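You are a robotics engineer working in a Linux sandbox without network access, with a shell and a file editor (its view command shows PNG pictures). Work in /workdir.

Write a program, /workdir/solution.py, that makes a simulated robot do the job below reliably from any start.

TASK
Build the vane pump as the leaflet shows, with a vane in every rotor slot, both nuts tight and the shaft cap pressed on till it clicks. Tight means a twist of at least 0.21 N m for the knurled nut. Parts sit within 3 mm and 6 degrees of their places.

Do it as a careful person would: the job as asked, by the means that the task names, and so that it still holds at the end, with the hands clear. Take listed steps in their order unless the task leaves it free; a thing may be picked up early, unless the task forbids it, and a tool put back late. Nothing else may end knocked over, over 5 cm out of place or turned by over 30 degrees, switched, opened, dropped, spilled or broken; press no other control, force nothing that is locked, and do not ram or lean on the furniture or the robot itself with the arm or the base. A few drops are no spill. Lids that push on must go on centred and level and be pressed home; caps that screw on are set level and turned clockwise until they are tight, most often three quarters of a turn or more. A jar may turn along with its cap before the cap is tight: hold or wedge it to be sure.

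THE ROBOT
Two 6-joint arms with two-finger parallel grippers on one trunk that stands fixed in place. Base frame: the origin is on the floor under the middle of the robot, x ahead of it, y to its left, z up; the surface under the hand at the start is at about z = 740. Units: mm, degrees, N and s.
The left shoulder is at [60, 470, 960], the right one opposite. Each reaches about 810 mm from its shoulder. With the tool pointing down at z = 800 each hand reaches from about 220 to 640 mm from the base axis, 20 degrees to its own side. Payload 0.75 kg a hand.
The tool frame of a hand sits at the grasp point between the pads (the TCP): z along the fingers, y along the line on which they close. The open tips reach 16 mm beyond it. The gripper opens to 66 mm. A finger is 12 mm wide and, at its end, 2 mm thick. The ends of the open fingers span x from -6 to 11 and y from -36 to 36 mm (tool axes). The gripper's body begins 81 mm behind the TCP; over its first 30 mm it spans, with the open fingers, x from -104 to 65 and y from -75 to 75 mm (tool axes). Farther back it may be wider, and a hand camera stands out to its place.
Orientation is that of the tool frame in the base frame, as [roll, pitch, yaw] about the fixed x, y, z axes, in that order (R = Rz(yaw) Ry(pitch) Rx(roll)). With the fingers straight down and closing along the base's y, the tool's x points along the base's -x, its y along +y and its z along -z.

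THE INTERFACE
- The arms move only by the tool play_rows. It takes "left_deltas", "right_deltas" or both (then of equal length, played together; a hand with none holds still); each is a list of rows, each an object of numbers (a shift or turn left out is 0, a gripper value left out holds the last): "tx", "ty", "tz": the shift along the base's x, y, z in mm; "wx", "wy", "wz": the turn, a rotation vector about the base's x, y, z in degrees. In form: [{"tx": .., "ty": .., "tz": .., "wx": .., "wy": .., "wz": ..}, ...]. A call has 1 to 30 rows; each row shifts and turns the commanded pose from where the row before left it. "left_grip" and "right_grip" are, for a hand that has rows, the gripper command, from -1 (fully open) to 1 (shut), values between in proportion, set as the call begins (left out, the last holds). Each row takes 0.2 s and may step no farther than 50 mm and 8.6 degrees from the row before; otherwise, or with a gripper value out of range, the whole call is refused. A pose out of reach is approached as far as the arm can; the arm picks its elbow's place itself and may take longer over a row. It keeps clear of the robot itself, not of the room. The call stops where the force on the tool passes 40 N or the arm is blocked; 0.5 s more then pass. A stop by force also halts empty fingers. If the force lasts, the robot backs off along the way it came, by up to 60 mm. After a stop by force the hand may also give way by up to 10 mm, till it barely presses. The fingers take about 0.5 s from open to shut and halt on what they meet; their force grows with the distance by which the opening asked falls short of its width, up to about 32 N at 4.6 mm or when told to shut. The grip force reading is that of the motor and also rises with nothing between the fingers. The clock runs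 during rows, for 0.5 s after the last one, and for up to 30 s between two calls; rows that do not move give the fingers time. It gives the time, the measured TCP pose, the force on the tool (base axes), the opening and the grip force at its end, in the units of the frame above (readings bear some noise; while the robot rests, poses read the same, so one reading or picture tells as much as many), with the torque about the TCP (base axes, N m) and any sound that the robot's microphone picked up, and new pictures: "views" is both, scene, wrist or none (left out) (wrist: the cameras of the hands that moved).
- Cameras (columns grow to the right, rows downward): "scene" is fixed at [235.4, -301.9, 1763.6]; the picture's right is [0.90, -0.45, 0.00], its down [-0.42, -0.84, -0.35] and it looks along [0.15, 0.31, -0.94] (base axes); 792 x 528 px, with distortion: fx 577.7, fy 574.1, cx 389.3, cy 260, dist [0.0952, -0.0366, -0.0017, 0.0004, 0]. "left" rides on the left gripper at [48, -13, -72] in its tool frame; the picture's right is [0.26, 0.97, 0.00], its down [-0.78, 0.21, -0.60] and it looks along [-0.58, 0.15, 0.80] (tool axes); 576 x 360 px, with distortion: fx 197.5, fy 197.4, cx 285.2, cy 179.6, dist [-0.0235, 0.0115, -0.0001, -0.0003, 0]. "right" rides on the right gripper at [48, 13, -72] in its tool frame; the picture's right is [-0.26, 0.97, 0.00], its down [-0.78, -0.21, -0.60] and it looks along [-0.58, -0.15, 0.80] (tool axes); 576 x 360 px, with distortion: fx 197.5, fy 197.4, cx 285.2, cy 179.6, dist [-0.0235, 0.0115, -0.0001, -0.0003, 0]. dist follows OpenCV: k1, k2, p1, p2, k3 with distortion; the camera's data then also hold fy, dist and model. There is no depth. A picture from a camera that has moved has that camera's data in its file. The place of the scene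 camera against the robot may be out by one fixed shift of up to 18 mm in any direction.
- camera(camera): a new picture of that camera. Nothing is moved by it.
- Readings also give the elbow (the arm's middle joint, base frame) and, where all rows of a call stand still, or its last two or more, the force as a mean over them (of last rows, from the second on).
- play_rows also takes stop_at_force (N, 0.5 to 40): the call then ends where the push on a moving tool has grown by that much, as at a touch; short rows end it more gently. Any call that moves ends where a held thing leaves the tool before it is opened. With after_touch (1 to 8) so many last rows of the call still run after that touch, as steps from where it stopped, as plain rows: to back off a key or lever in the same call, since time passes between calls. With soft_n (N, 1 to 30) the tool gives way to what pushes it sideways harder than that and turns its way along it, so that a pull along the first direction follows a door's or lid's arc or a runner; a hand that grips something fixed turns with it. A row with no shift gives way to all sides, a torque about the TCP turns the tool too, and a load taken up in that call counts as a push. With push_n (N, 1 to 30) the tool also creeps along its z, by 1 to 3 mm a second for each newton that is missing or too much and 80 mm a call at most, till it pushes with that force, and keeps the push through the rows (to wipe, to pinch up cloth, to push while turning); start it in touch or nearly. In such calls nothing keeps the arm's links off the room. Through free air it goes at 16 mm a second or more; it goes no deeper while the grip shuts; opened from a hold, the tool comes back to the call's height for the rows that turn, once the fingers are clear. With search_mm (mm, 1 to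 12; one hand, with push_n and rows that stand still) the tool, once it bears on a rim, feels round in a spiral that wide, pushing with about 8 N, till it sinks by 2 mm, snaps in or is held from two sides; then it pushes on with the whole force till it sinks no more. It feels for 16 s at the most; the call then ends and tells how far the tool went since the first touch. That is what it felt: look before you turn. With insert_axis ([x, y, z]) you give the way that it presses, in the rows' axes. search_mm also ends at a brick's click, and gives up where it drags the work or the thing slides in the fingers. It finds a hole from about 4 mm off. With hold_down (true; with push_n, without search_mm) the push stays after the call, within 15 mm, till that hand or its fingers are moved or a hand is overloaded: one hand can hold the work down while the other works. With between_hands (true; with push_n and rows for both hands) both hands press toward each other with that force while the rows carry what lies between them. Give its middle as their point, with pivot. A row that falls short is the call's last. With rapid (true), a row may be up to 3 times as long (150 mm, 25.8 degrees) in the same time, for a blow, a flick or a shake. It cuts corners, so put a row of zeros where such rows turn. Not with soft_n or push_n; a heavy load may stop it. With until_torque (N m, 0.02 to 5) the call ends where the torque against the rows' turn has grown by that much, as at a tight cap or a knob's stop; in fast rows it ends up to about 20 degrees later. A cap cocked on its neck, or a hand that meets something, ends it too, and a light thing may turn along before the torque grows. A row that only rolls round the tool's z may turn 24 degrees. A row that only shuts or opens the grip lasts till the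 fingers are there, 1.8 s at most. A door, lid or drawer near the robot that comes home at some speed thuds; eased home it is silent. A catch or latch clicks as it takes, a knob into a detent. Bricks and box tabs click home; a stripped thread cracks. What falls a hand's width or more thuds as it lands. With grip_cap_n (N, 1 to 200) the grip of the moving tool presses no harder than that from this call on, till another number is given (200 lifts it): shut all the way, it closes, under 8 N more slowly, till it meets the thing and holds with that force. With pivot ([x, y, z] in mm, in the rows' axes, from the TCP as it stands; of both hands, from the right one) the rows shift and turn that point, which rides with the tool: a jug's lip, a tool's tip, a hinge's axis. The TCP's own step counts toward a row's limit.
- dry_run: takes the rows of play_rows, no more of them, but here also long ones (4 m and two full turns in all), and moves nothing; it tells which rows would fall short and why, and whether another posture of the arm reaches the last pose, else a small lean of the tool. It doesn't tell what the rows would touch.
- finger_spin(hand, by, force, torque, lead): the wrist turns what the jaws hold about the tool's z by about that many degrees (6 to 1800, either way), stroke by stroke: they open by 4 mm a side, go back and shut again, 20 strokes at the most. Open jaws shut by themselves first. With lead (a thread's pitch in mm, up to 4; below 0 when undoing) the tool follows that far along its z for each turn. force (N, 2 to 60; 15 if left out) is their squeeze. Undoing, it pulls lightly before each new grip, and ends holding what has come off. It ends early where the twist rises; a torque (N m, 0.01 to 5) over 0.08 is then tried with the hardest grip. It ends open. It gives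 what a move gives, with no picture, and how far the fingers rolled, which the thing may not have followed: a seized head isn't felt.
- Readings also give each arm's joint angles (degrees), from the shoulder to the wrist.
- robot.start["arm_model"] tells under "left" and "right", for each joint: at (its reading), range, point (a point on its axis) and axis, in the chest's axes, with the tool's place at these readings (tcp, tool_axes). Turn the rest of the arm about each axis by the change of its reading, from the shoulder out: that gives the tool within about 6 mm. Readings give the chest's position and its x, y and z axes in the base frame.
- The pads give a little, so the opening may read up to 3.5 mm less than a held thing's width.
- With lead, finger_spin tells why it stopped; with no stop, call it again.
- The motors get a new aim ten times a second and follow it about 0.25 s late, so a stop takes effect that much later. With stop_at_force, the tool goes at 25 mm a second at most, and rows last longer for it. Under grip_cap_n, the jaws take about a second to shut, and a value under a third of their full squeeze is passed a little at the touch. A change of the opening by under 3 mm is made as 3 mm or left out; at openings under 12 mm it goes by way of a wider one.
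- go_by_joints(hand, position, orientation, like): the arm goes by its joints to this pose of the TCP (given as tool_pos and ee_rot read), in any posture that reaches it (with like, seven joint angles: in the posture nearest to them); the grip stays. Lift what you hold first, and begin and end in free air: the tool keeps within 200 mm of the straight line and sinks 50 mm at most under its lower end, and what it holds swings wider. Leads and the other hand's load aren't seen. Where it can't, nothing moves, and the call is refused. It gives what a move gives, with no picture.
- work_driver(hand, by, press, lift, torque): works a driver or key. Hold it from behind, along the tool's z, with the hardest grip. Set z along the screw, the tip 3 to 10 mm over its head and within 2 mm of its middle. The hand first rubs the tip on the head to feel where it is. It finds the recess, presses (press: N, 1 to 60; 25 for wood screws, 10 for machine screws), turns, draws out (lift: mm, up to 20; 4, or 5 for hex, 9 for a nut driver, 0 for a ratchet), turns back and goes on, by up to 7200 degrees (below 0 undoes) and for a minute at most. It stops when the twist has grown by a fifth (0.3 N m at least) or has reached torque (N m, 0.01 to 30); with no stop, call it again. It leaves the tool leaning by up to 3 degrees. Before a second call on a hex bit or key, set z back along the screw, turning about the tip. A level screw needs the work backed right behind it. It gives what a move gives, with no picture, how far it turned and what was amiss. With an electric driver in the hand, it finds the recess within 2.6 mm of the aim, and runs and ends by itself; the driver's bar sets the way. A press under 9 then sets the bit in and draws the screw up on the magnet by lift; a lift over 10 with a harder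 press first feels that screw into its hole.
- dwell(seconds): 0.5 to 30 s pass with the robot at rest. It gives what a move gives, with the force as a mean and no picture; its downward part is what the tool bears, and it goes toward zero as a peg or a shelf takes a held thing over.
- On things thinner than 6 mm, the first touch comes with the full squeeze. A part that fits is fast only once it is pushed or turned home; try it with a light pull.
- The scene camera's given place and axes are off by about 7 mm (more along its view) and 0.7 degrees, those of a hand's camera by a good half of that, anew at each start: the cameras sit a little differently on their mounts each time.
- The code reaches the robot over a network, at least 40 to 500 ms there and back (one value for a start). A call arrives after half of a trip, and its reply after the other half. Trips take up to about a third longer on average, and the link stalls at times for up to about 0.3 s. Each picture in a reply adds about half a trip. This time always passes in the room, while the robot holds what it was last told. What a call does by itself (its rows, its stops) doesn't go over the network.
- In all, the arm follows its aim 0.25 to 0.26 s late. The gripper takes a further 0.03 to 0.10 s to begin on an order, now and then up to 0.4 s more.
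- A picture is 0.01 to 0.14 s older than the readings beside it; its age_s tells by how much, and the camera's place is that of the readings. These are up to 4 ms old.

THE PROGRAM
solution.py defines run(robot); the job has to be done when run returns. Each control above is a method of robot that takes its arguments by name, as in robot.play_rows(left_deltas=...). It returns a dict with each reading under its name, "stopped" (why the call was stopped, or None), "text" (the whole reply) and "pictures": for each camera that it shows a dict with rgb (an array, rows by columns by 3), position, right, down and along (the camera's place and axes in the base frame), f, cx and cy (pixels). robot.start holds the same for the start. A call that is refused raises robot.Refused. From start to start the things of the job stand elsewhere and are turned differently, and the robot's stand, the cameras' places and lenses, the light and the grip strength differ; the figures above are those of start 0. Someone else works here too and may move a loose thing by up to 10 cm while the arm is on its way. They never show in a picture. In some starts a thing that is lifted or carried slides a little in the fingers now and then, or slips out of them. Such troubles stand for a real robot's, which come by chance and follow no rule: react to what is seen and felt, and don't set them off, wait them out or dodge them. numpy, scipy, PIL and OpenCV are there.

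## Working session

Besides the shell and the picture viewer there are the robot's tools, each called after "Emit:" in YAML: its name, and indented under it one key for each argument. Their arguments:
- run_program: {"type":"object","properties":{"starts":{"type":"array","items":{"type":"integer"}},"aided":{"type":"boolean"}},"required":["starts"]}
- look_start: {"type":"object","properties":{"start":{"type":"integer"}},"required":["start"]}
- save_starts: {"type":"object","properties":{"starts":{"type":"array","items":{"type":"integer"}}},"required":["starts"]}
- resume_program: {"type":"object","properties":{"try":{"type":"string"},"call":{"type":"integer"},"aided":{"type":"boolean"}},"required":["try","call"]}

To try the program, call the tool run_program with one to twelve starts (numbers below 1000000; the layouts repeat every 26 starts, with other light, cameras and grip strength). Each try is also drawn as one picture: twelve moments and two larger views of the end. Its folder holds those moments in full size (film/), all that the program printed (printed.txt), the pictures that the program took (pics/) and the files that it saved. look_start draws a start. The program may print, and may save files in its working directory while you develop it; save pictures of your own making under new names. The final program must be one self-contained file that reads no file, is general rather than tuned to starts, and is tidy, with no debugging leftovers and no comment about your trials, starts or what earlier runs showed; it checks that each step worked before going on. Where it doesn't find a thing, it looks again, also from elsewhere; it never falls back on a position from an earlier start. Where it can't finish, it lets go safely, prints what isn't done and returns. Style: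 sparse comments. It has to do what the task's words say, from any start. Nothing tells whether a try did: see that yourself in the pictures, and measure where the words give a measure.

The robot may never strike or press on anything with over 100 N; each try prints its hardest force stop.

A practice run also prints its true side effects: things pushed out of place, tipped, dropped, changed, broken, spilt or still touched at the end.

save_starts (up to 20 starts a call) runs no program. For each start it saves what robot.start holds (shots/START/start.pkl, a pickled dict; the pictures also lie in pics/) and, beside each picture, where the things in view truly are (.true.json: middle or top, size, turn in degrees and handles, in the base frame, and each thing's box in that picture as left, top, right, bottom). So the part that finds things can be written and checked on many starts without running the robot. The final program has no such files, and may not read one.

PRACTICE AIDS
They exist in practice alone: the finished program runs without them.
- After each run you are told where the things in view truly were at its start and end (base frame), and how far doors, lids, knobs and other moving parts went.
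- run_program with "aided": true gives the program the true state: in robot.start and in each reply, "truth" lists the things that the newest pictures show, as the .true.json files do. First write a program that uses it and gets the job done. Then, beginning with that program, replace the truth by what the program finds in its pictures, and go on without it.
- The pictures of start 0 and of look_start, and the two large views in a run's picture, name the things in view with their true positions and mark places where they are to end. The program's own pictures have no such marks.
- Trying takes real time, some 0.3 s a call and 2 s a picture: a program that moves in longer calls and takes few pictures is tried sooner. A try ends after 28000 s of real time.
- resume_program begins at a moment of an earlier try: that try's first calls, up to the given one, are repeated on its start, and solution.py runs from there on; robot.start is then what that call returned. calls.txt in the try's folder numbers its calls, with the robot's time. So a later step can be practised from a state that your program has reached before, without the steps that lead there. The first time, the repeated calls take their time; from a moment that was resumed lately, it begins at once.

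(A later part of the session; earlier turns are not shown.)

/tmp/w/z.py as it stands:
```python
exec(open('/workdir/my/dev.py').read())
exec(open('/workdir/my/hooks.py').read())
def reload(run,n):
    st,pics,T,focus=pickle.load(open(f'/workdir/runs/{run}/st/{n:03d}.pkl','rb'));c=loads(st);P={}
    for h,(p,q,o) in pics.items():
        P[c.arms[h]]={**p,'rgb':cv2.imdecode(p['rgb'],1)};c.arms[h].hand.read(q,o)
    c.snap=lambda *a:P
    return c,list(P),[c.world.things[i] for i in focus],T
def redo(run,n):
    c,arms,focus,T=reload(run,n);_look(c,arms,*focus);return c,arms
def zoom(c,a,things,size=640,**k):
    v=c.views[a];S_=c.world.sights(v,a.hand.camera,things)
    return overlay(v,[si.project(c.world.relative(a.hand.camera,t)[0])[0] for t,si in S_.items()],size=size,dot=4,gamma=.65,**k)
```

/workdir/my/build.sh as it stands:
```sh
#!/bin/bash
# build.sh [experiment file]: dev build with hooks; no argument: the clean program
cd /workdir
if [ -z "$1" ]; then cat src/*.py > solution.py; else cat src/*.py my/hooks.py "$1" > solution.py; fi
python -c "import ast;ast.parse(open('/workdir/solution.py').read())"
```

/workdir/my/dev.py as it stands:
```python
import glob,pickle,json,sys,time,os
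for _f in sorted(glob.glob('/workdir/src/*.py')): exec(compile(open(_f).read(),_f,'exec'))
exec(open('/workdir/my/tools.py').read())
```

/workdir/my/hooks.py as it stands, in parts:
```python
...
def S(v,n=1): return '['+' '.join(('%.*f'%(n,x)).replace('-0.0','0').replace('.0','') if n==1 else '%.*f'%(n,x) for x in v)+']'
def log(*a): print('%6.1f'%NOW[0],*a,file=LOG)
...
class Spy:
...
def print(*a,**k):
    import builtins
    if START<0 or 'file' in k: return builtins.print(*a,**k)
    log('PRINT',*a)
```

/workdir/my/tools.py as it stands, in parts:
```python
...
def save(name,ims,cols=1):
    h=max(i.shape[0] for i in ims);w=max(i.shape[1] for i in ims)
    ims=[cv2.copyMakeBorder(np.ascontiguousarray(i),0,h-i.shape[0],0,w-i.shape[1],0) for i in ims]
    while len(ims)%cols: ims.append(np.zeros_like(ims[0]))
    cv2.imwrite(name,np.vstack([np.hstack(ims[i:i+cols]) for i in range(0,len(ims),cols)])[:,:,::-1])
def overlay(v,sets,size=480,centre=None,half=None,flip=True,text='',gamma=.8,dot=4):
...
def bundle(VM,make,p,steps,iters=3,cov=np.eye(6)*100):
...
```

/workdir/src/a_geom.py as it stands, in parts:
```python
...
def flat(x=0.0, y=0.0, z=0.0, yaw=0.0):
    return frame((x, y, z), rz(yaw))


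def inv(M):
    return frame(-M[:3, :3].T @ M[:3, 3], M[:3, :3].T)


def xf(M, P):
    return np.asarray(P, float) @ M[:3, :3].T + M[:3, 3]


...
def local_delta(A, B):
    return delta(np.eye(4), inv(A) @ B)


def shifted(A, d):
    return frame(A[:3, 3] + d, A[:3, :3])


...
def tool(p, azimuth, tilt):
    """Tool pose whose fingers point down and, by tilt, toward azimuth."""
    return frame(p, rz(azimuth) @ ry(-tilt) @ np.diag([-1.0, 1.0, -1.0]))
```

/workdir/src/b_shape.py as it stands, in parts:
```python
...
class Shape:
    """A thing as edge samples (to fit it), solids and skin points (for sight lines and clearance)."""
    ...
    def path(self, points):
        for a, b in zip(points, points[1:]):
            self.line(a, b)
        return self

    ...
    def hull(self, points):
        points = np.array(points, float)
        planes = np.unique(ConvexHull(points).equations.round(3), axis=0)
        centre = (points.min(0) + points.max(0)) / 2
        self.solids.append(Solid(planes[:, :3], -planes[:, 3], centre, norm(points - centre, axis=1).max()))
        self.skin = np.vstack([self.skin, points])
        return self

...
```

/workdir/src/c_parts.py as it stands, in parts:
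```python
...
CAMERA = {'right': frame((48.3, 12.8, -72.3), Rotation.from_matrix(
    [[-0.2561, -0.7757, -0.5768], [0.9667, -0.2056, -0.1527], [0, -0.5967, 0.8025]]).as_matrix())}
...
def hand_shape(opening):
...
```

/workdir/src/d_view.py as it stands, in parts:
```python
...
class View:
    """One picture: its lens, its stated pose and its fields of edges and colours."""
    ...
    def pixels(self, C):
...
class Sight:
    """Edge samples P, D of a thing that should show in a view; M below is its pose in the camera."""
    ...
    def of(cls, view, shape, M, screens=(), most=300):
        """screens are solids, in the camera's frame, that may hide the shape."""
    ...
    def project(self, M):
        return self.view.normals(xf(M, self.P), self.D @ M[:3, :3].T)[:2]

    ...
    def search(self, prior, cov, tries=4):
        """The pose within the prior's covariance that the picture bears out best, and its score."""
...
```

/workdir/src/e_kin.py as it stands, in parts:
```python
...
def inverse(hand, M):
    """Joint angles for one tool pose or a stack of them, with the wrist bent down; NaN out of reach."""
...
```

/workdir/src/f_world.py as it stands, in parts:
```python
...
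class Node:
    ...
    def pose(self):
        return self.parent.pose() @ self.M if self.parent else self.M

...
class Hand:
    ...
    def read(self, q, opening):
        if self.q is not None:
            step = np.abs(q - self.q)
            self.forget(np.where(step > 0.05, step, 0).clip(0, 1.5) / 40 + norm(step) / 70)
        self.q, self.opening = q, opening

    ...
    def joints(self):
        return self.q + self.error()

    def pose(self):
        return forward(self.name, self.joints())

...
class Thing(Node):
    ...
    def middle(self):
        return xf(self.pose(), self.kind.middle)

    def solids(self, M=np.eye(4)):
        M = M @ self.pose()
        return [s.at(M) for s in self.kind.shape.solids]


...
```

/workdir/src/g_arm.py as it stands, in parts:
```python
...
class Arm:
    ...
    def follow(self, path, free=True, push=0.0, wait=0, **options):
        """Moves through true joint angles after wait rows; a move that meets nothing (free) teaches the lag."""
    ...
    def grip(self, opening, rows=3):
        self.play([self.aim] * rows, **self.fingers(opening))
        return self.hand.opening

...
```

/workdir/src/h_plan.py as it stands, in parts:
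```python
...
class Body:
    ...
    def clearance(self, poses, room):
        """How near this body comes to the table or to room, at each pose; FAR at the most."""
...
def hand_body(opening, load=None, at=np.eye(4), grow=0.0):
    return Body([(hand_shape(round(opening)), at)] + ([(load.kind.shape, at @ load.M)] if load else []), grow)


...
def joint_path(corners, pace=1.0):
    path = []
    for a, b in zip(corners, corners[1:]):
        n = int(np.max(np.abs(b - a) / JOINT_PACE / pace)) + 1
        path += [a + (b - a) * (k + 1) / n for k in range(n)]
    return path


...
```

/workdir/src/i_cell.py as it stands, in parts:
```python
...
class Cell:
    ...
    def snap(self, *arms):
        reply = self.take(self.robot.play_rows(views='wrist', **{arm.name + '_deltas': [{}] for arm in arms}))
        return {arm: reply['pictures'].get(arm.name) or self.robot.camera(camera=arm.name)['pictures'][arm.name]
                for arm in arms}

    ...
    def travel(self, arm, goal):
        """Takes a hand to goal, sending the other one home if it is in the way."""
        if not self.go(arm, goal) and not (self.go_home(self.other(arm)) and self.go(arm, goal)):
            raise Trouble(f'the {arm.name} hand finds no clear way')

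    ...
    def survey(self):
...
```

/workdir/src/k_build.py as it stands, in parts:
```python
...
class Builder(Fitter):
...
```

Emit:
resume_program:
  try: "020_start12"
  call: 428
  aided: true

```text
start 12: the program ran to its end; ended at 1334 s after 160 calls; force stops 0; side effects: none; picture: runs/022_start12/film.png
truly, at the start (base frame, mm): bronze wear plate middle [485.0, 117.0, 762.0], turned -96.0 degrees; cam ring middle [352.0, 152.0, 751.0], turned 19.0 degrees; steel port plate middle [589.0, 106.0, 762.0], turned -96.0 degrees; pump cover middle [569.0, 262.0, 767.0], turned -158.0 degrees; dowel pin middle [503.0, -302.0, 778.0], turned -103.0 degrees; dowel pin middle [494.0, -341.0, 778.0], turned -103.0 degrees; pump shaft middle [483.0, -389.0, 791.0], turned -103.0 degrees; slotted rotor middle [461.0, -456.0, 777.0], turned -103.0 degrees; pump vane middle [424.0, -283.0, 770.0], turned -13.0 degrees; pump vane middle [415.0, -318.0, 770.0], turned -13.0 degrees; pump vane middle [407.0, -353.0, 770.0], turned -13.0 degrees; pump vane middle [399.0, -388.0, 770.0], turned -13.0 degrees; pump vane middle [391.0, -423.0, 770.0], turned -13.0 degrees; pump vane middle [382.0, -458.0, 770.0], turned -13.0 degrees; knurled nut middle [380.0, -24.0, 751.0], turned -39.0 degrees; knurled nut middle [346.0, -202.0, 751.0], turned 57.0 degrees
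truly, at the end (base frame, mm): bronze wear plate middle [480.0, -100.0, 806.0], turned -90.0 degrees; cam ring middle [480.0, -100.0, 821.0], turned -89.0 degrees; steel port plate middle [480.0, -100.0, 836.0], turned -89.0 degrees; pump cover middle [480.0, -100.0, 849.0], turned 90.0 degrees; dowel pin middle [503.0, -302.0, 778.0], turned -103.0 degrees; dowel pin middle [494.0, -341.0, 778.0], turned -103.0 degrees; pump shaft middle [483.0, -389.0, 791.0], turned -103.0 degrees; slotted rotor middle [461.0, -456.0, 777.0], turned -103.0 degrees; pump vane middle [424.0, -283.0, 770.0], turned -13.0 degrees; pump vane middle [415.0, -318.0, 770.0], turned -13.0 degrees; pump vane middle [407.0, -353.0, 770.0], turned -13.0 degrees; pump vane middle [399.0, -388.0, 770.0], turned -13.0 degrees; pump vane middle [391.0, -423.0, 770.0], turned -13.0 degrees; pump vane middle [382.0, -458.0, 770.0], turned -13.0 degrees; knurled nut middle [493.0, -135.0, 865.0], turned -25.0 degrees; knurled nut middle [346.0, -202.0, 751.0], turned 57.0 degrees
```

```bash
cd /workdir; grep -v "  mv \| look \| grip " runs/021_start6/log.txt | cut -c1-210; grep -v "  mv \| look \| grip " runs/022_start12/log.txt | cut -c1-420
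```

```text
   0.0 height 60 tilt 169.99999999999997
 536.3    shut False at -60 | stop None M [-0.04 -0.18 0.03] F [-10 7 -1] o 25.9 TRUE [480 100 821] yaw 32 tilt 0 ] yaw -90 tilt 1 [[466.0, 91.0, 821.0]]
 541.9    shut False at 0 | stop None M [-0.06 0.05 0.03] F [-6 7 0] o 25.9 TRUE [480 100 821] yaw 32 tilt 0 ] yaw -90 tilt 1 [[466.0, 91.0, 821.0]]
 545.6    shut True at -15 | stop None M [0.28 0.01 0.12] F [11 -9 0] o 10.6 TRUE [480 100 821] yaw 27 tilt 0 ] yaw -96 tilt 0 [[465.0, 92.0, 821.0]]
 547.5    shut True at -30 | stop None M [0.20 0.02 0.12] F [10 -10 -2] o 10.8 TRUE [480 100 821] yaw 27 tilt 0 ] yaw -96 tilt 0 [[465.0, 92.0, 821.0]]
 549.6    shut True at -45 | stop None M [-0.01 -0.25 0.05] F [-8 7 -0] o 10.6 TRUE [480 100 821] yaw 27 tilt 0 ] yaw -95 tilt 0 [[465.0, 92.0, 821.0]]
 551.5    shut True at -60 | stop None M [-0.01 -0.29 0.09] F [-10 8 -0] o 10.6 TRUE [480 100 821] yaw 27 tilt 0 ] yaw -96 tilt 0 [[465.0, 92.0, 821.0]]
 553.6    shut True at -45 | stop None M [0.13 0.11 -0.09] F [13 -9 -2] o 10.8 TRUE [480 100 821] yaw 31 tilt 0 ] yaw -85 tilt 0 [[466.0, 91.0, 821.0]]
 555.5    shut True at -30 | stop None M [0.12 0.04 -0.10] F [10 -9 -2] o 10.6 TRUE [480 100 821] yaw 32 tilt 0 ] yaw -84 tilt 0 [[466.0, 91.0, 821.0]]
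 557.5    shut True at -15 | stop None M [-0.15 -0.04 -0.11] F [-8 9 0] o 10.8 TRUE [480 100 821] yaw 33 tilt 0 ] yaw -84 tilt 0 [[466.0, 91.0, 821.0]]
 559.8    shut True at 0 | stop None M [0.11 0.20 -0.02] F [-2 2 -0] o 10.8 TRUE [480 100 821] yaw 33 tilt 0 ] yaw -85 tilt 0 [[466.0, 91.0, 821.0]]
 563.1    pull | stop None M [-0.04 -0.21 0.12] F [-10 9 -3] o 10.6 TRUE [480 100 822] yaw 24 tilt 0 ] yaw -96 tilt 0 [[465.0, 93.0, 821.0]]
 566.4    pull | stop None M [-0.15 -0.10 -0.03] F [-10 10 -3] o 10.8 TRUE [480 100 823] yaw 35 tilt 0 ] yaw -85 tilt 0 [[467.0, 90.0, 821.0]]
 568.7 height 40 tilt 175.0
 579.3    shut False at -60 | stop None M [-0.05 -0.17 0.01] F [-10 8 0] o 25.8 TRUE [480 100 821] yaw 34 tilt 0 ] yaw -88 tilt 0 [[466.0, 91.0, 821.0]]
 585.2    shut False at 0 | stop None M [-0.09 -0.03 -0.02] F [-6 5 0] o 25.8 TRUE [480 100 821] yaw 34 tilt 0 ] yaw -88 tilt 0 [[466.0, 91.0, 821.0]]
 588.9    shut True at -15 | stop None M [0.16 0.09 0.16] F [11 -11 -2] o 10.6 TRUE [480 100 821] yaw 28 tilt 0 ] yaw -96 tilt 0 [[465.0, 92.0, 821.0]]
 590.9    shut True at -30 | stop None M [0.07 -0.04 0.12] F [10 -9 -4] o 10.8 TRUE [480 100 821] yaw 28 tilt 0 ] yaw -96 tilt 0 [[465.0, 92.0, 821.0]]
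 593.0    shut True at -45 | stop None M [0.16 -0.02 0.04] F [-6 5 0] o 10.6 TRUE [480 100 821] yaw 27 tilt 0 ] yaw -95 tilt 0 [[465.0, 92.0, 821.0]]
 594.9    shut True at -60 | stop None M [0.00 -0.26 0.13] F [-10 7 -1] o 10.6 TRUE [480 100 821] yaw 27 tilt 0 ] yaw -96 tilt 0 [[465.0, 92.0, 821.0]]
 597.0    shut True at -45 | stop None M [0.01 0.15 -0.07] F [10 -8 -3] o 10.8 TRUE [480 100 821] yaw 31 tilt 0 ] yaw -85 tilt 0 [[466.0, 91.0, 821.0]]
 599.2    shut True at -30 | stop None M [-0.21 -0.12 -0.13] F [7 -6 -5] o 10.6 TRUE [480 100 821] yaw 32 tilt 0 ] yaw -84 tilt 0 [[466.0, 91.0, 821.0]]
 601.6    shut True at -15 | stop None M [-0.18 -0.08 -0.15] F [-10 9 -0] o 10.8 TRUE [480 100 821] yaw 32 tilt 0 ] yaw -84 tilt 0 [[466.0, 91.0, 821.0]]
 603.7    shut True at 0 | stop None M [-0.17 -0.09 -0.07] F [-9 9 0] o 10.8 TRUE [480 100 821] yaw 33 tilt 0 ] yaw -85 tilt 0 [[466.0, 91.0, 821.0]]
 607.0    pull | stop None M [-0.05 -0.23 0.12] F [-10 8 -4] o 10.6 TRUE [480 100 821] yaw 27 tilt 0 ] yaw -96 tilt 0 [[465.0, 92.0, 821.0]]
 610.2    pull | stop None M [-0.14 -0.10 -0.12] F [-10 9 -3] o 10.8 TRUE [480 100 821] yaw 39 tilt 0 ] yaw -85 tilt 0 [[467.0, 89.0, 821.0]]
 612.5 === checkpoint end call 405 cpu 2
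   0.0 tilt 175.0
 958.9    stroke -60 False {} went -60 | stop None M [0.13 -0.10 -0.01] F [-10 -8 -1] g 0.1 o 42.4 TRUE [493 -135 865] yaw -24 tilt 0
 970.0    stroke -60 True {} went -58 | stop None M [0.15 -0.03 0.35] F [-8 -8 0] g 32.8 o 27.5 TRUE [493 -135 865] yaw -25 tilt 0
 981.5    stroke -60 False {} went -60 | stop None M [0.20 -0.08 0.02] F [-10 -8 -2] g 0.0 o 42.4 TRUE [493 -135 865] yaw -25 tilt 0
 992.4    stroke -60 True {} went -58 | stop None M [0.17 -0.10 0.27] F [-7 -7 0] g 33.0 o 27.5 TRUE [493 -135 865] yaw -25 tilt 0
1007.1    stroke -60 True {'until_torque': 0.1} went -60 | stop None M [0.14 0.15 0.03] F [-25 -19 9] g 32.9 o 21.8 TRUE [493 -135 865] yaw -26 tilt 0
1017.1 STOPPED play_rows stopped in row 5 (right hand): the torque grew by the amount asked; the commanded pose is now the measured one
1018.1    stroke -60 True {'until_torque': 0.15} went -10 | stop stopped in row 5 (right hand): the torque grew by the amount asked; the commanded pose is now the measured one M [-0.32 0.02 -0.24] F [6 6 2] g 32.9 o 27.4 TRUE [493 -135 865] yaw -26 tilt 0
1018.1 time: 1017.1
left_tool_pos: [463.2, -6.6, 904.6]
left_ee_rot: [179.4, 51.2, 100.6]
left_force: [-0.5, 0.1, -0.2]
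left_moment: [0.03, 0.0, 0.02]
left_opening: 64.6
left_gripper_force: 0.1
left_joint angles: [41.0, 36.5, 0.0, 80.4, 59.4, 33.5, -81.0]
left_elbow: [230.9, 322.0, 1165.9]
right_tool_pos: [493.8, -137.9, 883.4]
right_ee_rot: [-179.5, 2.6, -119.6]
right_force: [6.0, 5.7, 1.5]
right_moment
1029.3 STOPPED play_rows stopped in row 15 (right hand): the held thing left the tool; the commanded pose is now the measured one
1029.3 TEXT stopped in row 15 (right hand): the held thing left the tool; the commanded pose is now the measured one
1030.4    stroke -60 True {'until_torque': 0.2} went -46 | stop stopped in row 15 (right hand): the held thing left the tool; the commanded pose is now the measured one M [-0.14 0.10 -0.01] F [4 5 2] g 24.1 o 0.0 TRUE [493 -135 865] yaw -26 tilt 0
1030.4 time: 1029.3
left_tool_pos: [463.3, -6.5, 904.6]
left_ee_rot: [179.4, 51.2, 100.6]
left_force: [-0.1, -0.3, -0.8]
left_moment: [0.01, 0.02, -0.04]
left_opening: 64.6
left_gripper_force: 0.0
left_joint angles: [41.0, 36.5, 0.0, 80.4, 59.4, 33.5, -81.0]
left_elbow: [230.9, 322.0, 1165.9]
right_tool_pos: [494.5, -136.1, 893.9]
right_ee_rot: [-177.5, 4.4, -156.1]
right_force: [4.5, 4.8, 1.6]
right_mom
1044.6    stroke -60 True {'until_torque': 0.25} went -60 | stop None M [0.19 -0.07 0.05] F [-9 -8 0] g 26.1 o 0.0 TRUE [493 -135 865] yaw -26 tilt 0
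1057.6    stroke -60 True {'until_torque': 0.3} went -60 | stop None M [-0.01 0.16 -0.01] F [-3 -3 1] g 26.4 o 0.0 TRUE [493 -135 865] yaw -26 tilt 0
1070.6    stroke -60 True {'until_torque': 0.4} went -60 | stop None M [0.15 -0.07 0.06] F [-10 -9 2] g 22.6 o 0.0 TRUE [493 -135 865] yaw -26 tilt 0
1085.4    stroke -60 False {'until_torque': 0.1} went -60 | stop None M [0.15 -0.13 0.03] F [-9 -9 -1] g 0.0 o 42.4 TRUE [493 -135 865] yaw -26 tilt 0
1101.2 === checkpoint vertical call 508 cpu 2
1113.7 STOPPED finger_spin the twist at the wrist rose to the torque asked for
1114.8 
1114.8 ['fingers rolled: 0.0', 'strokes: 2', 'stopped: the twist at the wrist rose to the torque asked for']
1115.8    spin 40 {'force': 30, 'torque': 0.21} | stop the twist at the wrist rose to the torque asked for M [-0.17 0.11 0.01] F [3 3 1] g 0.1 o 43.0 TRUE [493 -135 865] yaw -26 tilt 0
1133.6 STOPPED finger_spin the twist at the wrist rose to the torque asked for
1134.8 
1134.8 ['fingers rolled: 11.0', 'strokes: 2', 'stopped: the twist at the wrist rose to the torque asked for']
1135.9    spin 40 {'force': 30, 'torque': 0.3} | stop the twist at the wrist rose to the torque asked for M [-0.07 0.21 -0.02] F [6 5 2] g 0.0 o 42.1 TRUE [493 -135 865] yaw -26 tilt 0
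1150.5 
1150.5 ['fingers rolled: 40.0', 'strokes: 1']
1151.5    spin 40 {'force': 30, 'torque': 0.5} | stop None M [-0.01 0.13 -0.01] F [-8 -4 -2] g 0.1 o 42.6 TRUE [493 -135 865] yaw -26 tilt 0
1172.7 STOPPED finger_spin it turns too hard, or the strokes slip, at about 0.45 N m
1172.7 TEXT stopped: it turns too hard, or the strokes slip, at about 0.45 N m
1173.7 
1173.7 ['fingers rolled: -10.0', 'strokes: 2', 'stopped: it turns too hard, or the strokes slip, at about 0.45 N m']
1174.8    spin -40 {'force': 40} | stop it turns too hard, or the strokes slip, at about 0.45 N m M [0.13 -0.17 0.01] F [-8 -6 -3] g 0.1 o 42.2 TRUE [493 -135 865] yaw -16 tilt 0
1195.6 STOPPED finger_spin the twist at the wrist rose to the torque asked for
1196.7 
1196.7 ['fingers rolled: 0.0', 'strokes: 2', 'stopped: the twist at the wrist rose to the torque asked for']
1197.7    spin 90 {'force': 30, 'torque': 0.05, 'lead': 1.25} | stop the twist at the wrist rose to the torque asked for M [0.13 -0.15 -0.01] F [-6 -5 -2] g 0.1 o 42.2 TRUE [493 -135 865] yaw -13 tilt 0
1216.6 STOPPED finger_spin the twist at the wrist rose to the torque asked for
1217.7 
1217.7 ['fingers rolled: 0.0', 'strokes: 2', 'stopped: the twist at the wrist rose to the torque asked for']
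1218.7    spin 90 {'force': 30, 'torque': 0.1, 'lead': 1.25} | stop the twist at the wrist rose to the torque asked for M [-0.18 0.10 0.01] F [3 2 0] g 0.1 o 42.4 TRUE [493 -135 865] yaw -16 tilt 0
1235.0 STOPPED finger_spin the twist at the wrist rose to the torque asked for
1236.1 
1236.1 ['fingers rolled: 0.0', 'strokes: 2', 'stopped: the twist at the wrist rose to the torque asked for']
1237.1    spin 90 {'force': 30, 'torque': 0.15, 'lead': 1.25} | stop the twist at the wrist rose to the torque asked for M [0.14 -0.17 -0.04] F [-5 -4 -1] g 0.2 o 42.2 TRUE [493 -135 865] yaw -17 tilt 0
1252.2 STOPPED finger_spin the twist at the wrist rose to the torque asked for
1253.2 
1253.2 ['fingers rolled: 0.0', 'strokes: 2', 'stopped: the twist at the wrist rose to the torque asked for']
1254.2    spin 90 {'force': 30, 'torque': 0.21, 'lead': 1.25} | stop the twist at the wrist rose to the torque asked for M [0.19 -0.10 -0.02] F [-6 -4 -2] g 0.1 o 42.2 TRUE [493 -135 865] yaw -21 tilt 0
1273.4 STOPPED finger_spin the twist at the wrist rose to the torque asked for
1274.4 
1274.4 ['fingers rolled: 12.0', 'strokes: 2', 'stopped: the twist at the wrist rose to the torque asked for']
1275.5    spin 90 {'force': 30, 'torque': 0.25, 'lead': 1.25} | stop the twist at the wrist rose to the torque asked for M [-0.10 0.19 -0.01] F [3 2 0] g 0.0 o 42.6 TRUE [493 -135 865] yaw -22 tilt 0
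1295.9 STOPPED finger_spin the twist at the wrist rose to the torque asked for
1296.9 
1296.9 ['fingers rolled: 7.0', 'strokes: 2', 'stopped: the twist at the wrist rose to the torque asked for']
1298.0    spin 90 {'force': 30, 'torque': 0.3, 'lead': 1.25} | stop the twist at the wrist rose to the torque asked for M [-0.01 -0.09 0.00] F [-5 -4 -1] g 0.0 o 42.9 TRUE [493 -135 865] yaw -25 tilt 0
1322.6 
1334.3 === checkpoint end call 588 cpu 4
```

```bash
cd /workdir; python - <<'E'
import pickle,collections
B=pickle.load(open('my/bases.pkl','rb'));print({k:[round(x) for x in v[:3]] for k,v in (B.items() if hasattr(B,'items') else enumerate(B))})
st=pickle.load(open('shots/0/start.pkl','rb'));print([(j['range']) for j in st['arm_model']['right']['joints']] if 'joints' in st['arm_model']['right'] else st['arm_model']['right'])
E
grep -n "look" runs/020_start9/log.txt | sed -n '24,34p' | cut -c1-150; cat my/crop.py
```

```text
{0: [481, 0, -89], 1: [476, 96, -90], 3: [481, -9, -90], 4: [528, -58, -90], 5: [479, 102, -90], 6: [480, 100, -90], 8: [479, 85, -92], 9: [476, 1, -90], 10: [481, -105, -89], 11: [478, 103, -89], 12: [478, -103, -90], 13: [481, 49, -91], 15: [476, -7, -90], 16: [479, 49, -92], 17: [529, -1, -91], 18: [477, -56, -91], 19: [480, -55, -90], 20: [476, -110, -90], 21: [530, 0, -90], 22: [482, 94, -91], 23: [481, 1, -91], 24: [481, -11, -91], 25: [483, -56, -91], 2: [530, 50, -90], 7: [530, -50, -90], 14: [530, 100, -90]}
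{'at': [49.9, 4.42, 0.0, 77.48, -0.06, 98.93, 49.66], 'range': [[-175.0, 175.0], [-104.0, 70.0], [0.0, 0.0], [2.0, 178.0], [-175.0, 175.0], [-105.0, 126.0], [-175.0, 175.0]], 'point': [[60.0, -470.0, -48.1], [60.0, -470.0, 0.0], [60.0, -470.0, 0.0], [113.1, -406.9, 294.5], [240.7, -255.4, 322.7], [304.4, -179.7, 336.8], [303.5, -180.9, 232.0]], 'axis': [[0.0, 0.0, 1.0], [-0.7649, 0.6441, 0.0], [0.0, 0.0, 0.0], [-0.7649, 0.6441, 0.0], [0.6377, 0.7573, 0.1408], [-0.7648, 0.6442, -0.0011], [-0.0086, -0.0119, -0.9999]], 'slides': [False, False, False, False, False, False, False], 'tcp': [302.8, -182.1, 137.0], 'tool_axes': [[-1.0, -0.0033, 0.0079], [-0.0034, 0.9999, -0.0119], [-0.0078, -0.0119, -0.9999]]}
69: 116.3 look 24 r[-4.2 2.4 1.7] tray:0.74/89 shaft:0.58/45
71: 119.7 look 25 r[-0.7 0.3 0.3] tray:0.70/99 shaft:0.51/61
73: 122.6 look 26 r[-0.8 0.9 0.3] tray:0.73/98 shaft:0.58/74
75: 125.3 look 27 r[0 0 -0.1] shaft:0.57/37 held [36.8 -0.3 81.3] t1.0 inB [238.8 36.4 -57.6 16]
77: 128.3 look 28 r[0.2 0 0] shaft:0.49/50 held [34.4 -1.8 85] t1.3 inB [240.7 40 -21.8 15.9]
80: 138.6 look 29 r[3.4 -2.8 1.5] body:0.65/125 shaft:0.00/0 held [34.3 -1.7 85] t0.4 inB [3.3 5.6 40.1 59.3]
82: 144.8 look 30 r[0.1 0.1 0.1] l[-2 2.2 0.1] body:0.67/333 shaft:0.71/48 held [34.7 -1.5 82.1] t1.3 inB [4.1 4.9 43 59.2]
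84: 147.6 look 31 r[0.3 0.4 -0.3] l[-0.5 0.1 0.1] body:0.66/358 shaft:0.68/47 held [34.8 -1.5 81.4] t0.3 inB [-1.7 1.1 22 60.1]
86: 150.4 look 32 r[0 -0.1 -0.4] l[-0.2 0 -0.1] body:0.64/358 shaft:0.55/107 held [35.2 -2.2 83.3] t0.8 inB [-0.2 0 9.9 59.9]
88: 153.8 look 33 r[0.2 0.1 0.1] l[-0.1 0 0.1] body:0.63/359 shaft:0.54/96 held [35.7 -1.9 83] t1.1 inB [2.1 -1.4 5.4 59.9]
91: 157.2 look 34 r[0 0.2 -0.1] l[-0.1 0 -0.1] body:0.64/362 shaft:0.57/91 held [35.6 -1.5 83] t0.3 inB [0.7 0 -1.9 59.7]
# crop.py run out cols names... : zoomed crops of overlays around the overlay dots' centre
import sys,cv2,numpy as np
d,cols=sys.argv[1],int(sys.argv[2]);ims=[]
for n in sys.argv[3:]:
    im=cv2.imread(f'/workdir/runs/{d}/ov/{n}.jpg');ims.append(cv2.resize(im,None,fx=.6,fy=.6,interpolation=cv2.INTER_AREA))
while len(ims)%cols: ims.append(ims[0]*0)
cv2.imwrite('/workdir/my/a.png',np.vstack([np.hstack(ims[i:i+cols]) for i in range(0,len(ims),cols)]))
```

```bash
cd /tmp/w; rm -f /workdir/my/a.png; cat > v1.py <<'E'
exec(open('/tmp/w/z.py').read())
ims=[]
for n,h in ((31,'left'),(30,'left'),(25,'right')):
    c,arms=redo('020_start9',n);a=c.arms[h];v=c.views[a]
    uv=v.pixels(xf(inv(a.hand.camera.pose()),c.shaft.middle()-(0,0,15)))
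    ims.append(overlay(v,[],size=600,centre=uv,half=62,gamma=.7))
save('/workdir/my/a.png',ims,3)
E
python v1.py
```

```text
(no output)
```

View /workdir/my/a.png

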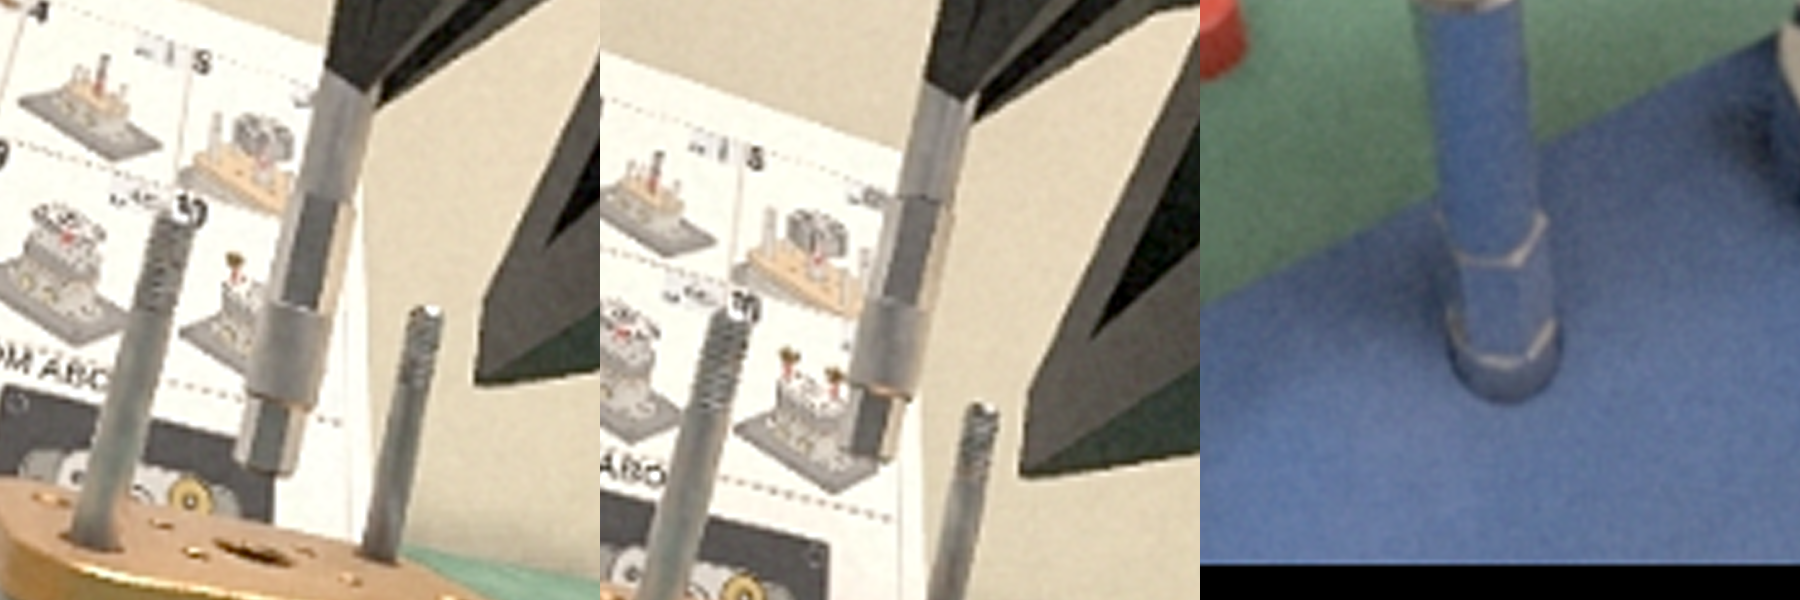

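```bash
cd /workdir; cat > my/x6.py <<'E'
def run(robot):
    c=Builder(Spy(robot))
    try:
        c.survey();R,L=c.arms['right'],c.arms['left'];out=[]
        tip=np.array([370,0,900.])
        base=tool((0,0,0),90,45);base=shifted(base,tip-xf(base,(0,0,-8)))
        eye=tool((0,0,0),-90,25);M=eye@CAMERA['left']
        eye=shifted(eye,tip-xf(M,(0,-25,135)))
        for op in (14,):
          R.grip(op,4)
          for roll in (0,-30,-60,-90,-120,-150,30,60,90,120):
            g=base@flat(yaw=roll)
            if not out: c.travel(R,g);c.travel(L,eye)
            else: R.follow(joint_path([R.hand.joints(),inverse('right',g)]))
            p=c.snap(L)[L];out.append((p,inv(L.hand.camera.pose())@R.pose(),R.hand.opening))
        pickle.dump(out,open('fing.pkl','wb'))
    except Exception: log(traceback.format_exc())
E
cd /tmp/w; cat > v2.py <<'E'
exec(open('/tmp/w/z.py').read())
tip=np.array([370,0,900.])
base=tool((0,0,0),90,45);base=shifted(base,tip-xf(base,(0,0,-8)))
eye=tool((0,0,0),-90,25);M=eye@CAMERA['left'];eye=shifted(eye,tip-xf(M,(0,-25,135)))
print(inverse('left',eye),xf(inv(base),xf(eye,CAMERA['left'][:3,3])))
for roll in (0,-30,-60,-90,-120,-150,30,60,90,120):
    g=base@flat(yaw=roll);print(roll,inverse('right',g),hand_body(14).clearance(g[None],hand_body(66,None,eye)))
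E
python v2.py
```

```text
[ 49.1   25.11  81.04  19.49  56.02 -49.32] [-135.82   15.48    4.79]
0 [ 47.17  29.54  91.79  55.19  35.84 -82.62] [-2.68]
-30 [  47.17   29.54   91.79   55.19   35.84 -112.62] [-13.68]
-60 [  47.17   29.54   91.79   55.19   35.84 -142.62] [6.27]
-90 [  47.17   29.54   91.79   55.19   35.84 -172.62] [14.05]
-120 [ 47.17  29.54  91.79  55.19  35.84 157.38] [6.27]
-150 [ 47.17  29.54  91.79  55.19  35.84 127.38] [18.71]
30 [ 47.17  29.54  91.79  55.19  35.84 -52.62] [-9.03]
60 [ 47.17  29.54  91.79  55.19  35.84 -22.62] [6.27]
90 [47.17 29.54 91.79 55.19 35.84  7.38] [14.05]
120 [47.17 29.54 91.79 55.19 35.84 37.38] [6.27]
```

```bash
cd /tmp/w; cat > v2.py <<'E'
exec(open('/tmp/w/z.py').read())
tip=np.array([370,0,900.])
for t,te,dd in ((45,35,140),(50,35,140),(55,40,140),(45,45,130),(40,50,130)):
  base=tool((0,0,0),90,t);base=shifted(base,tip-xf(base,(0,0,-8)))
  eye=tool((0,0,0),-90,te);M=eye@CAMERA['left'];eye=shifted(eye,tip-xf(M,(0,-dd*.3,dd)))
  print(inverse('left',eye),xf(inv(base),xf(eye,CAMERA['left'][:3,3])),[round(hand_body(14).clearance((base@flat(yaw=r))[None],hand_body(66,None,eye))[0]) for r in (-60,-30,0,30,60,90,120)])
E
python v2.py
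```

```text
[ 45.74  20.8   89.12  32.43  48.29 -61.51] [-143.69   12.75   15.58] [29, 13, 15, 13, 29, 21, 28]
[ 45.74  20.8   89.12  32.43  48.29 -61.51] [-141.08   12.75   28.01] [30, 23, 26, 23, 30, 24, 27]
[ 44.04  19.5   94.05  41.43  44.3  -70.66] [-132.69   12.75   51.96] [30, 30, 30, 30, 30, 27, 30]
[ 43.21  20.34  96.98  51.77  41.   -80.73] [-127.59   11.84   36.73] [26, 23, 25, 23, 25, 18, 26]
[ 41.68  20.14 100.85  63.22  39.86 -92.5 ] [-127.59   11.84   36.73] [26, 23, 25, 23, 25, 18, 26]
```

```bash
cd /workdir; sed -i 's/base=tool((0,0,0),90,45)/base=tool((0,0,0),90,40)/; s/eye=tool((0,0,0),-90,25)/eye=tool((0,0,0),-90,48)/; s/(0,-25,135)/(0,-36,120)/; s/(0,-30,-60,-90,-120,-150,30,60,90,120)/(-70,-35,0,35,70,90,125,160,180,200)/' my/x6.py; my/build.sh my/x6.py
```

```text
(no output)
```

Emit:
run_program:
  starts: [0]
  aided: true

```text
start 0: the program ran to its end; ended at 82 s after 44 calls; force stops 0; side effects: none; picture: runs/023_start0/film.png
truly, at the start (base frame, mm): bronze wear plate middle [473.0, 201.0, 762.0], turned -84.0 degrees; cam ring middle [378.0, 190.0, 756.0], turned 20.0 degrees; steel port plate middle [576.0, 212.0, 762.0], turned -84.0 degrees; pump cover middle [380.0, 310.0, 755.0], turned 52.0 degrees; dowel pin middle [640.0, -207.0, 778.0], turned -101.0 degrees; dowel pin middle [632.0, -246.0, 778.0], turned -101.0 degrees; pump shaft middle [623.0, -295.0, 791.0], turned -101.0 degrees; slotted rotor middle [604.0, -363.0, 777.0], turned -101.0 degrees; pump vane middle [559.0, -192.0, 770.0], turned -11.0 degrees; pump vane middle [553.0, -227.0, 770.0], turned -11.0 degrees; pump vane middle [546.0, -262.0, 770.0], turned -11.0 degrees; pump vane middle [539.0, -298.0, 770.0],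 turned -11.0 degrees; pump vane middle [532.0, -333.0, 770.0], turned -11.0 degrees; pump vane middle [525.0, -368.0, 770.0], turned -11.0 degrees; knurled nut middle [455.0, -332.0, 751.0], turned -14.0 degrees; knurled nut middle [432.0, -153.0, 751.0], turned -11.0 degrees
truly, at the end (base frame, mm): bronze wear plate middle [473.0, 201.0, 762.0], turned -84.0 degrees; cam ring middle [378.0, 190.0, 756.0], turned 20.0 degrees; steel port plate middle [576.0, 212.0, 762.0], turned -84.0 degrees; pump cover middle [380.0, 310.0, 755.0], turned 52.0 degrees; dowel pin middle [640.0, -207.0, 778.0], turned -101.0 degrees; dowel pin middle [632.0, -246.0, 778.0], turned -101.0 degrees; pump shaft middle [623.0, -295.0, 791.0], turned -101.0 degrees; slotted rotor middle [604.0, -363.0, 777.0], turned -101.0 degrees; pump vane middle [559.0, -192.0, 770.0], turned -11.0 degrees; pump vane middle [553.0, -227.0, 770.0], turned -11.0 degrees; pump vane middle [546.0, -262.0, 770.0], turned -11.0 degrees; pump vane middle [539.0, -298.0, 770.0], turned -11.0 degrees; pump vane middle [532.0, -333.0, 770.0], turned -11.0 degrees; pump vane middle [525.0, -368.0, 770.0], turned -11.0 degrees; knurled nut middle [455.0, -332.0, 751.0], turned -14.0 degrees; knurled nut middle [432.0, -153.0, 751.0], turned -11.0 degrees
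```

```bash
cd /tmp/w; rm -f /workdir/my/a.png; tail -2 /workdir/runs/023_start0/log.txt; cat > v3.py <<'E'
exec(open('/tmp/w/z.py').read())
D=pickle.load(open('/workdir/runs/023_start0/fing.pkl','rb'));ims=[]
for i in (2,3,5,7,8,0):
    p,M,o=D[i];v=View(p);sh=hand_shape(round(o))
    pts=[]
    for s in (1,-1):
        for a,b in (((8.1,0,16.3),(19.4,5.7,-40.5)),((-1.8,0,16.3),(-22.3,5.7,-40.5)),((8.1,2.3,16.3),(19.4,27.2,-40.5)),((-1.8,2.3,16.3),(-22.3,27.2,-40.5))):
            pts+=[(np.array(a)+(np.array(b)-a)*k+(0,o/2,0))*(1,s,1) for k in np.arange(0,57,10)/56.8]
    ims.append(overlay(v,[v.pixels(xf(M,pts))],size=520,centre=v.pixels(xf(M,(0,0,-12))),half=68,gamma=.5,dot=6,text=str(i)+' eye '+S(inv(M)[:3,3],0)))
save('/workdir/my/a.png',ims,3)
E
python v3.py
```

```text
  78.1  mv r 3  [370 5 894] miss [0.7 -1.2 -0.8] 0.3 Fz -3
  80.5  mv r 3  [370 5 894] miss [1.1 -1 0.1] 0.2 Fz -4
```

View /workdir/my/a.png

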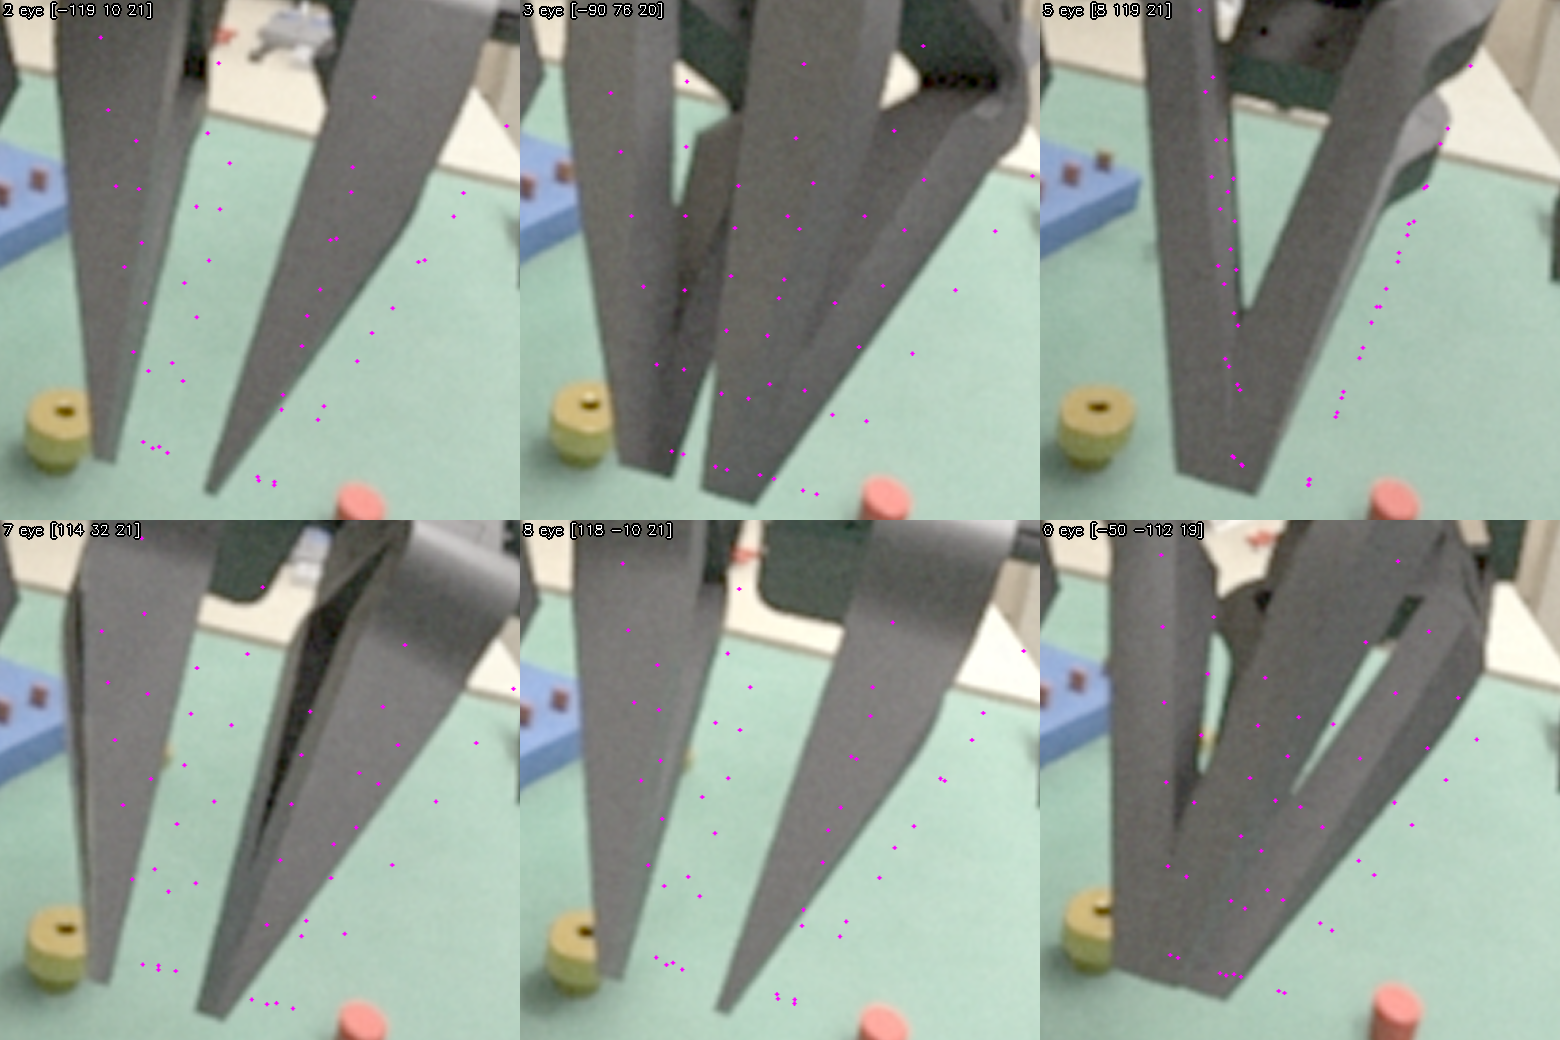

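```bash
cd /tmp/w; rm -f /workdir/my/a.png; cat > v4.py <<'E'
exec(open('/tmp/w/z.py').read())
D=pickle.load(open('/workdir/runs/023_start0/fing.pkl','rb'));o=D[0][2];print(o)
def make(x0,x1,t,i0,xa,xb,ia,ib,oa,ob):
    s=Shape()
    for side in (1,-1):
        f=lambda P:(np.array(P,float)+(0,o/2,0))*(1,side,1)
        tip=[(x0,i0,16.3),(x1,i0,16.3),(x1,t,16.3),(x0,t,16.3)];top=[(xa,ia,-23.7),(xb,ib,-23.7),(xb,ob,-23.7),(xa,oa,-23.7)]
        for a,b in zip(tip,top): s.path(f([a,b]))
        s.path(f(tip+tip[:1]));s.hull(f(tip+top));s.solids[-1].inset=-.3
    return s
p=dict(x0=-1.8,x1=8.1,t=2.3,i0=0,xa=-16.2,xb=16.1,ia=4,ib=4,oa=19.8,ob=19.8);sh=make(**p);VM=[]
for pic,M,_ in D:
    v=View(pic);cov=np.diag([6,6,6,2,2,2.])**2;M2,sc=Sight.of(v,sh,M).search(M,cov,8);VM.append((v,M2));print(S(local_delta(M,M2)),'%.2f'%sc)
p=bundle(VM,make,p,dict(x1=.2,t=.2,i0=.15,xa=.4,xb=.4,ia=.4,ib=.4,oa=.5,ob=.5),4,np.diag([3,3,1,1,1,1.])**2)
sh=make(**p)
save('/workdir/my/a.png',[overlay(v,[Sight.of(v,sh,M).project(M)[0]],size=400,centre=v.pixels(xf(M,(0,0,-4))),half=48,gamma=.5,dot=5) for v,M in [VM[i] for i in (2,5,8)]],3)
E
python v4.py
```

```text
13.8
[7.9 -0.7 3.4 -0.6 -0.1 -0.3] 0.62
[10 -3 3.1 0 0 1] 0.66
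[3.1 -7.2 3.6 0.4 2.8 -2.2] 0.80
[-1.3 -8.5 3.4 0.4 1.1 -1] 0.66
[-7.4 0.7 3.5 1 0.8 0] 0.83
[-6.4 6.5 3.7 0.7 2.3 -3.1] 0.84
[-8.3 1.2 3.4 0.9 0.3 -1] 0.67
[-5.8 6.2 3.3 0.3 -1.8 1.7] 0.81
[-3.9 8 3.5 -0.8 -3 -2.7] 0.78
[-0.5 9.1 3.5 -1 -1.5 -2.5] 0.69
0.715 {'x0': -1.8, 'x1': 8.1, 't': 2.1, 'i0': 0.15, 'xa': -16.2, 'xb': 16.1, 'ia': 4.0, 'ib': 4.0, 'oa': 19.8, 'ob': 19.8}
0.721 {'x0': -1.8, 'x1': 8.1, 't': 1.98, 'i0': 0.15, 'xa': -16.2, 'xb': 16.1, 'ia': 4.0, 'ib': 4.0, 'oa': 19.8, 'ob': 20.09}
0.725 {'x0': -1.8, 'x1': 8.1, 't': 1.98, 'i0': 0.21, 'xa': -16.2, 'xb': 16.1, 'ia': 4.0, 'ib': 4.17, 'oa': 19.8, 'ob': 20.09}
0.726 {'x0': -1.8, 'x1': 8.1, 't': 1.92, 'i0': 0.21, 'xa': -16.2, 'xb': 16.1, 'ia': 4.0, 'ib': 4.17, 'oa': 19.8, 'ob': 20.09}
```

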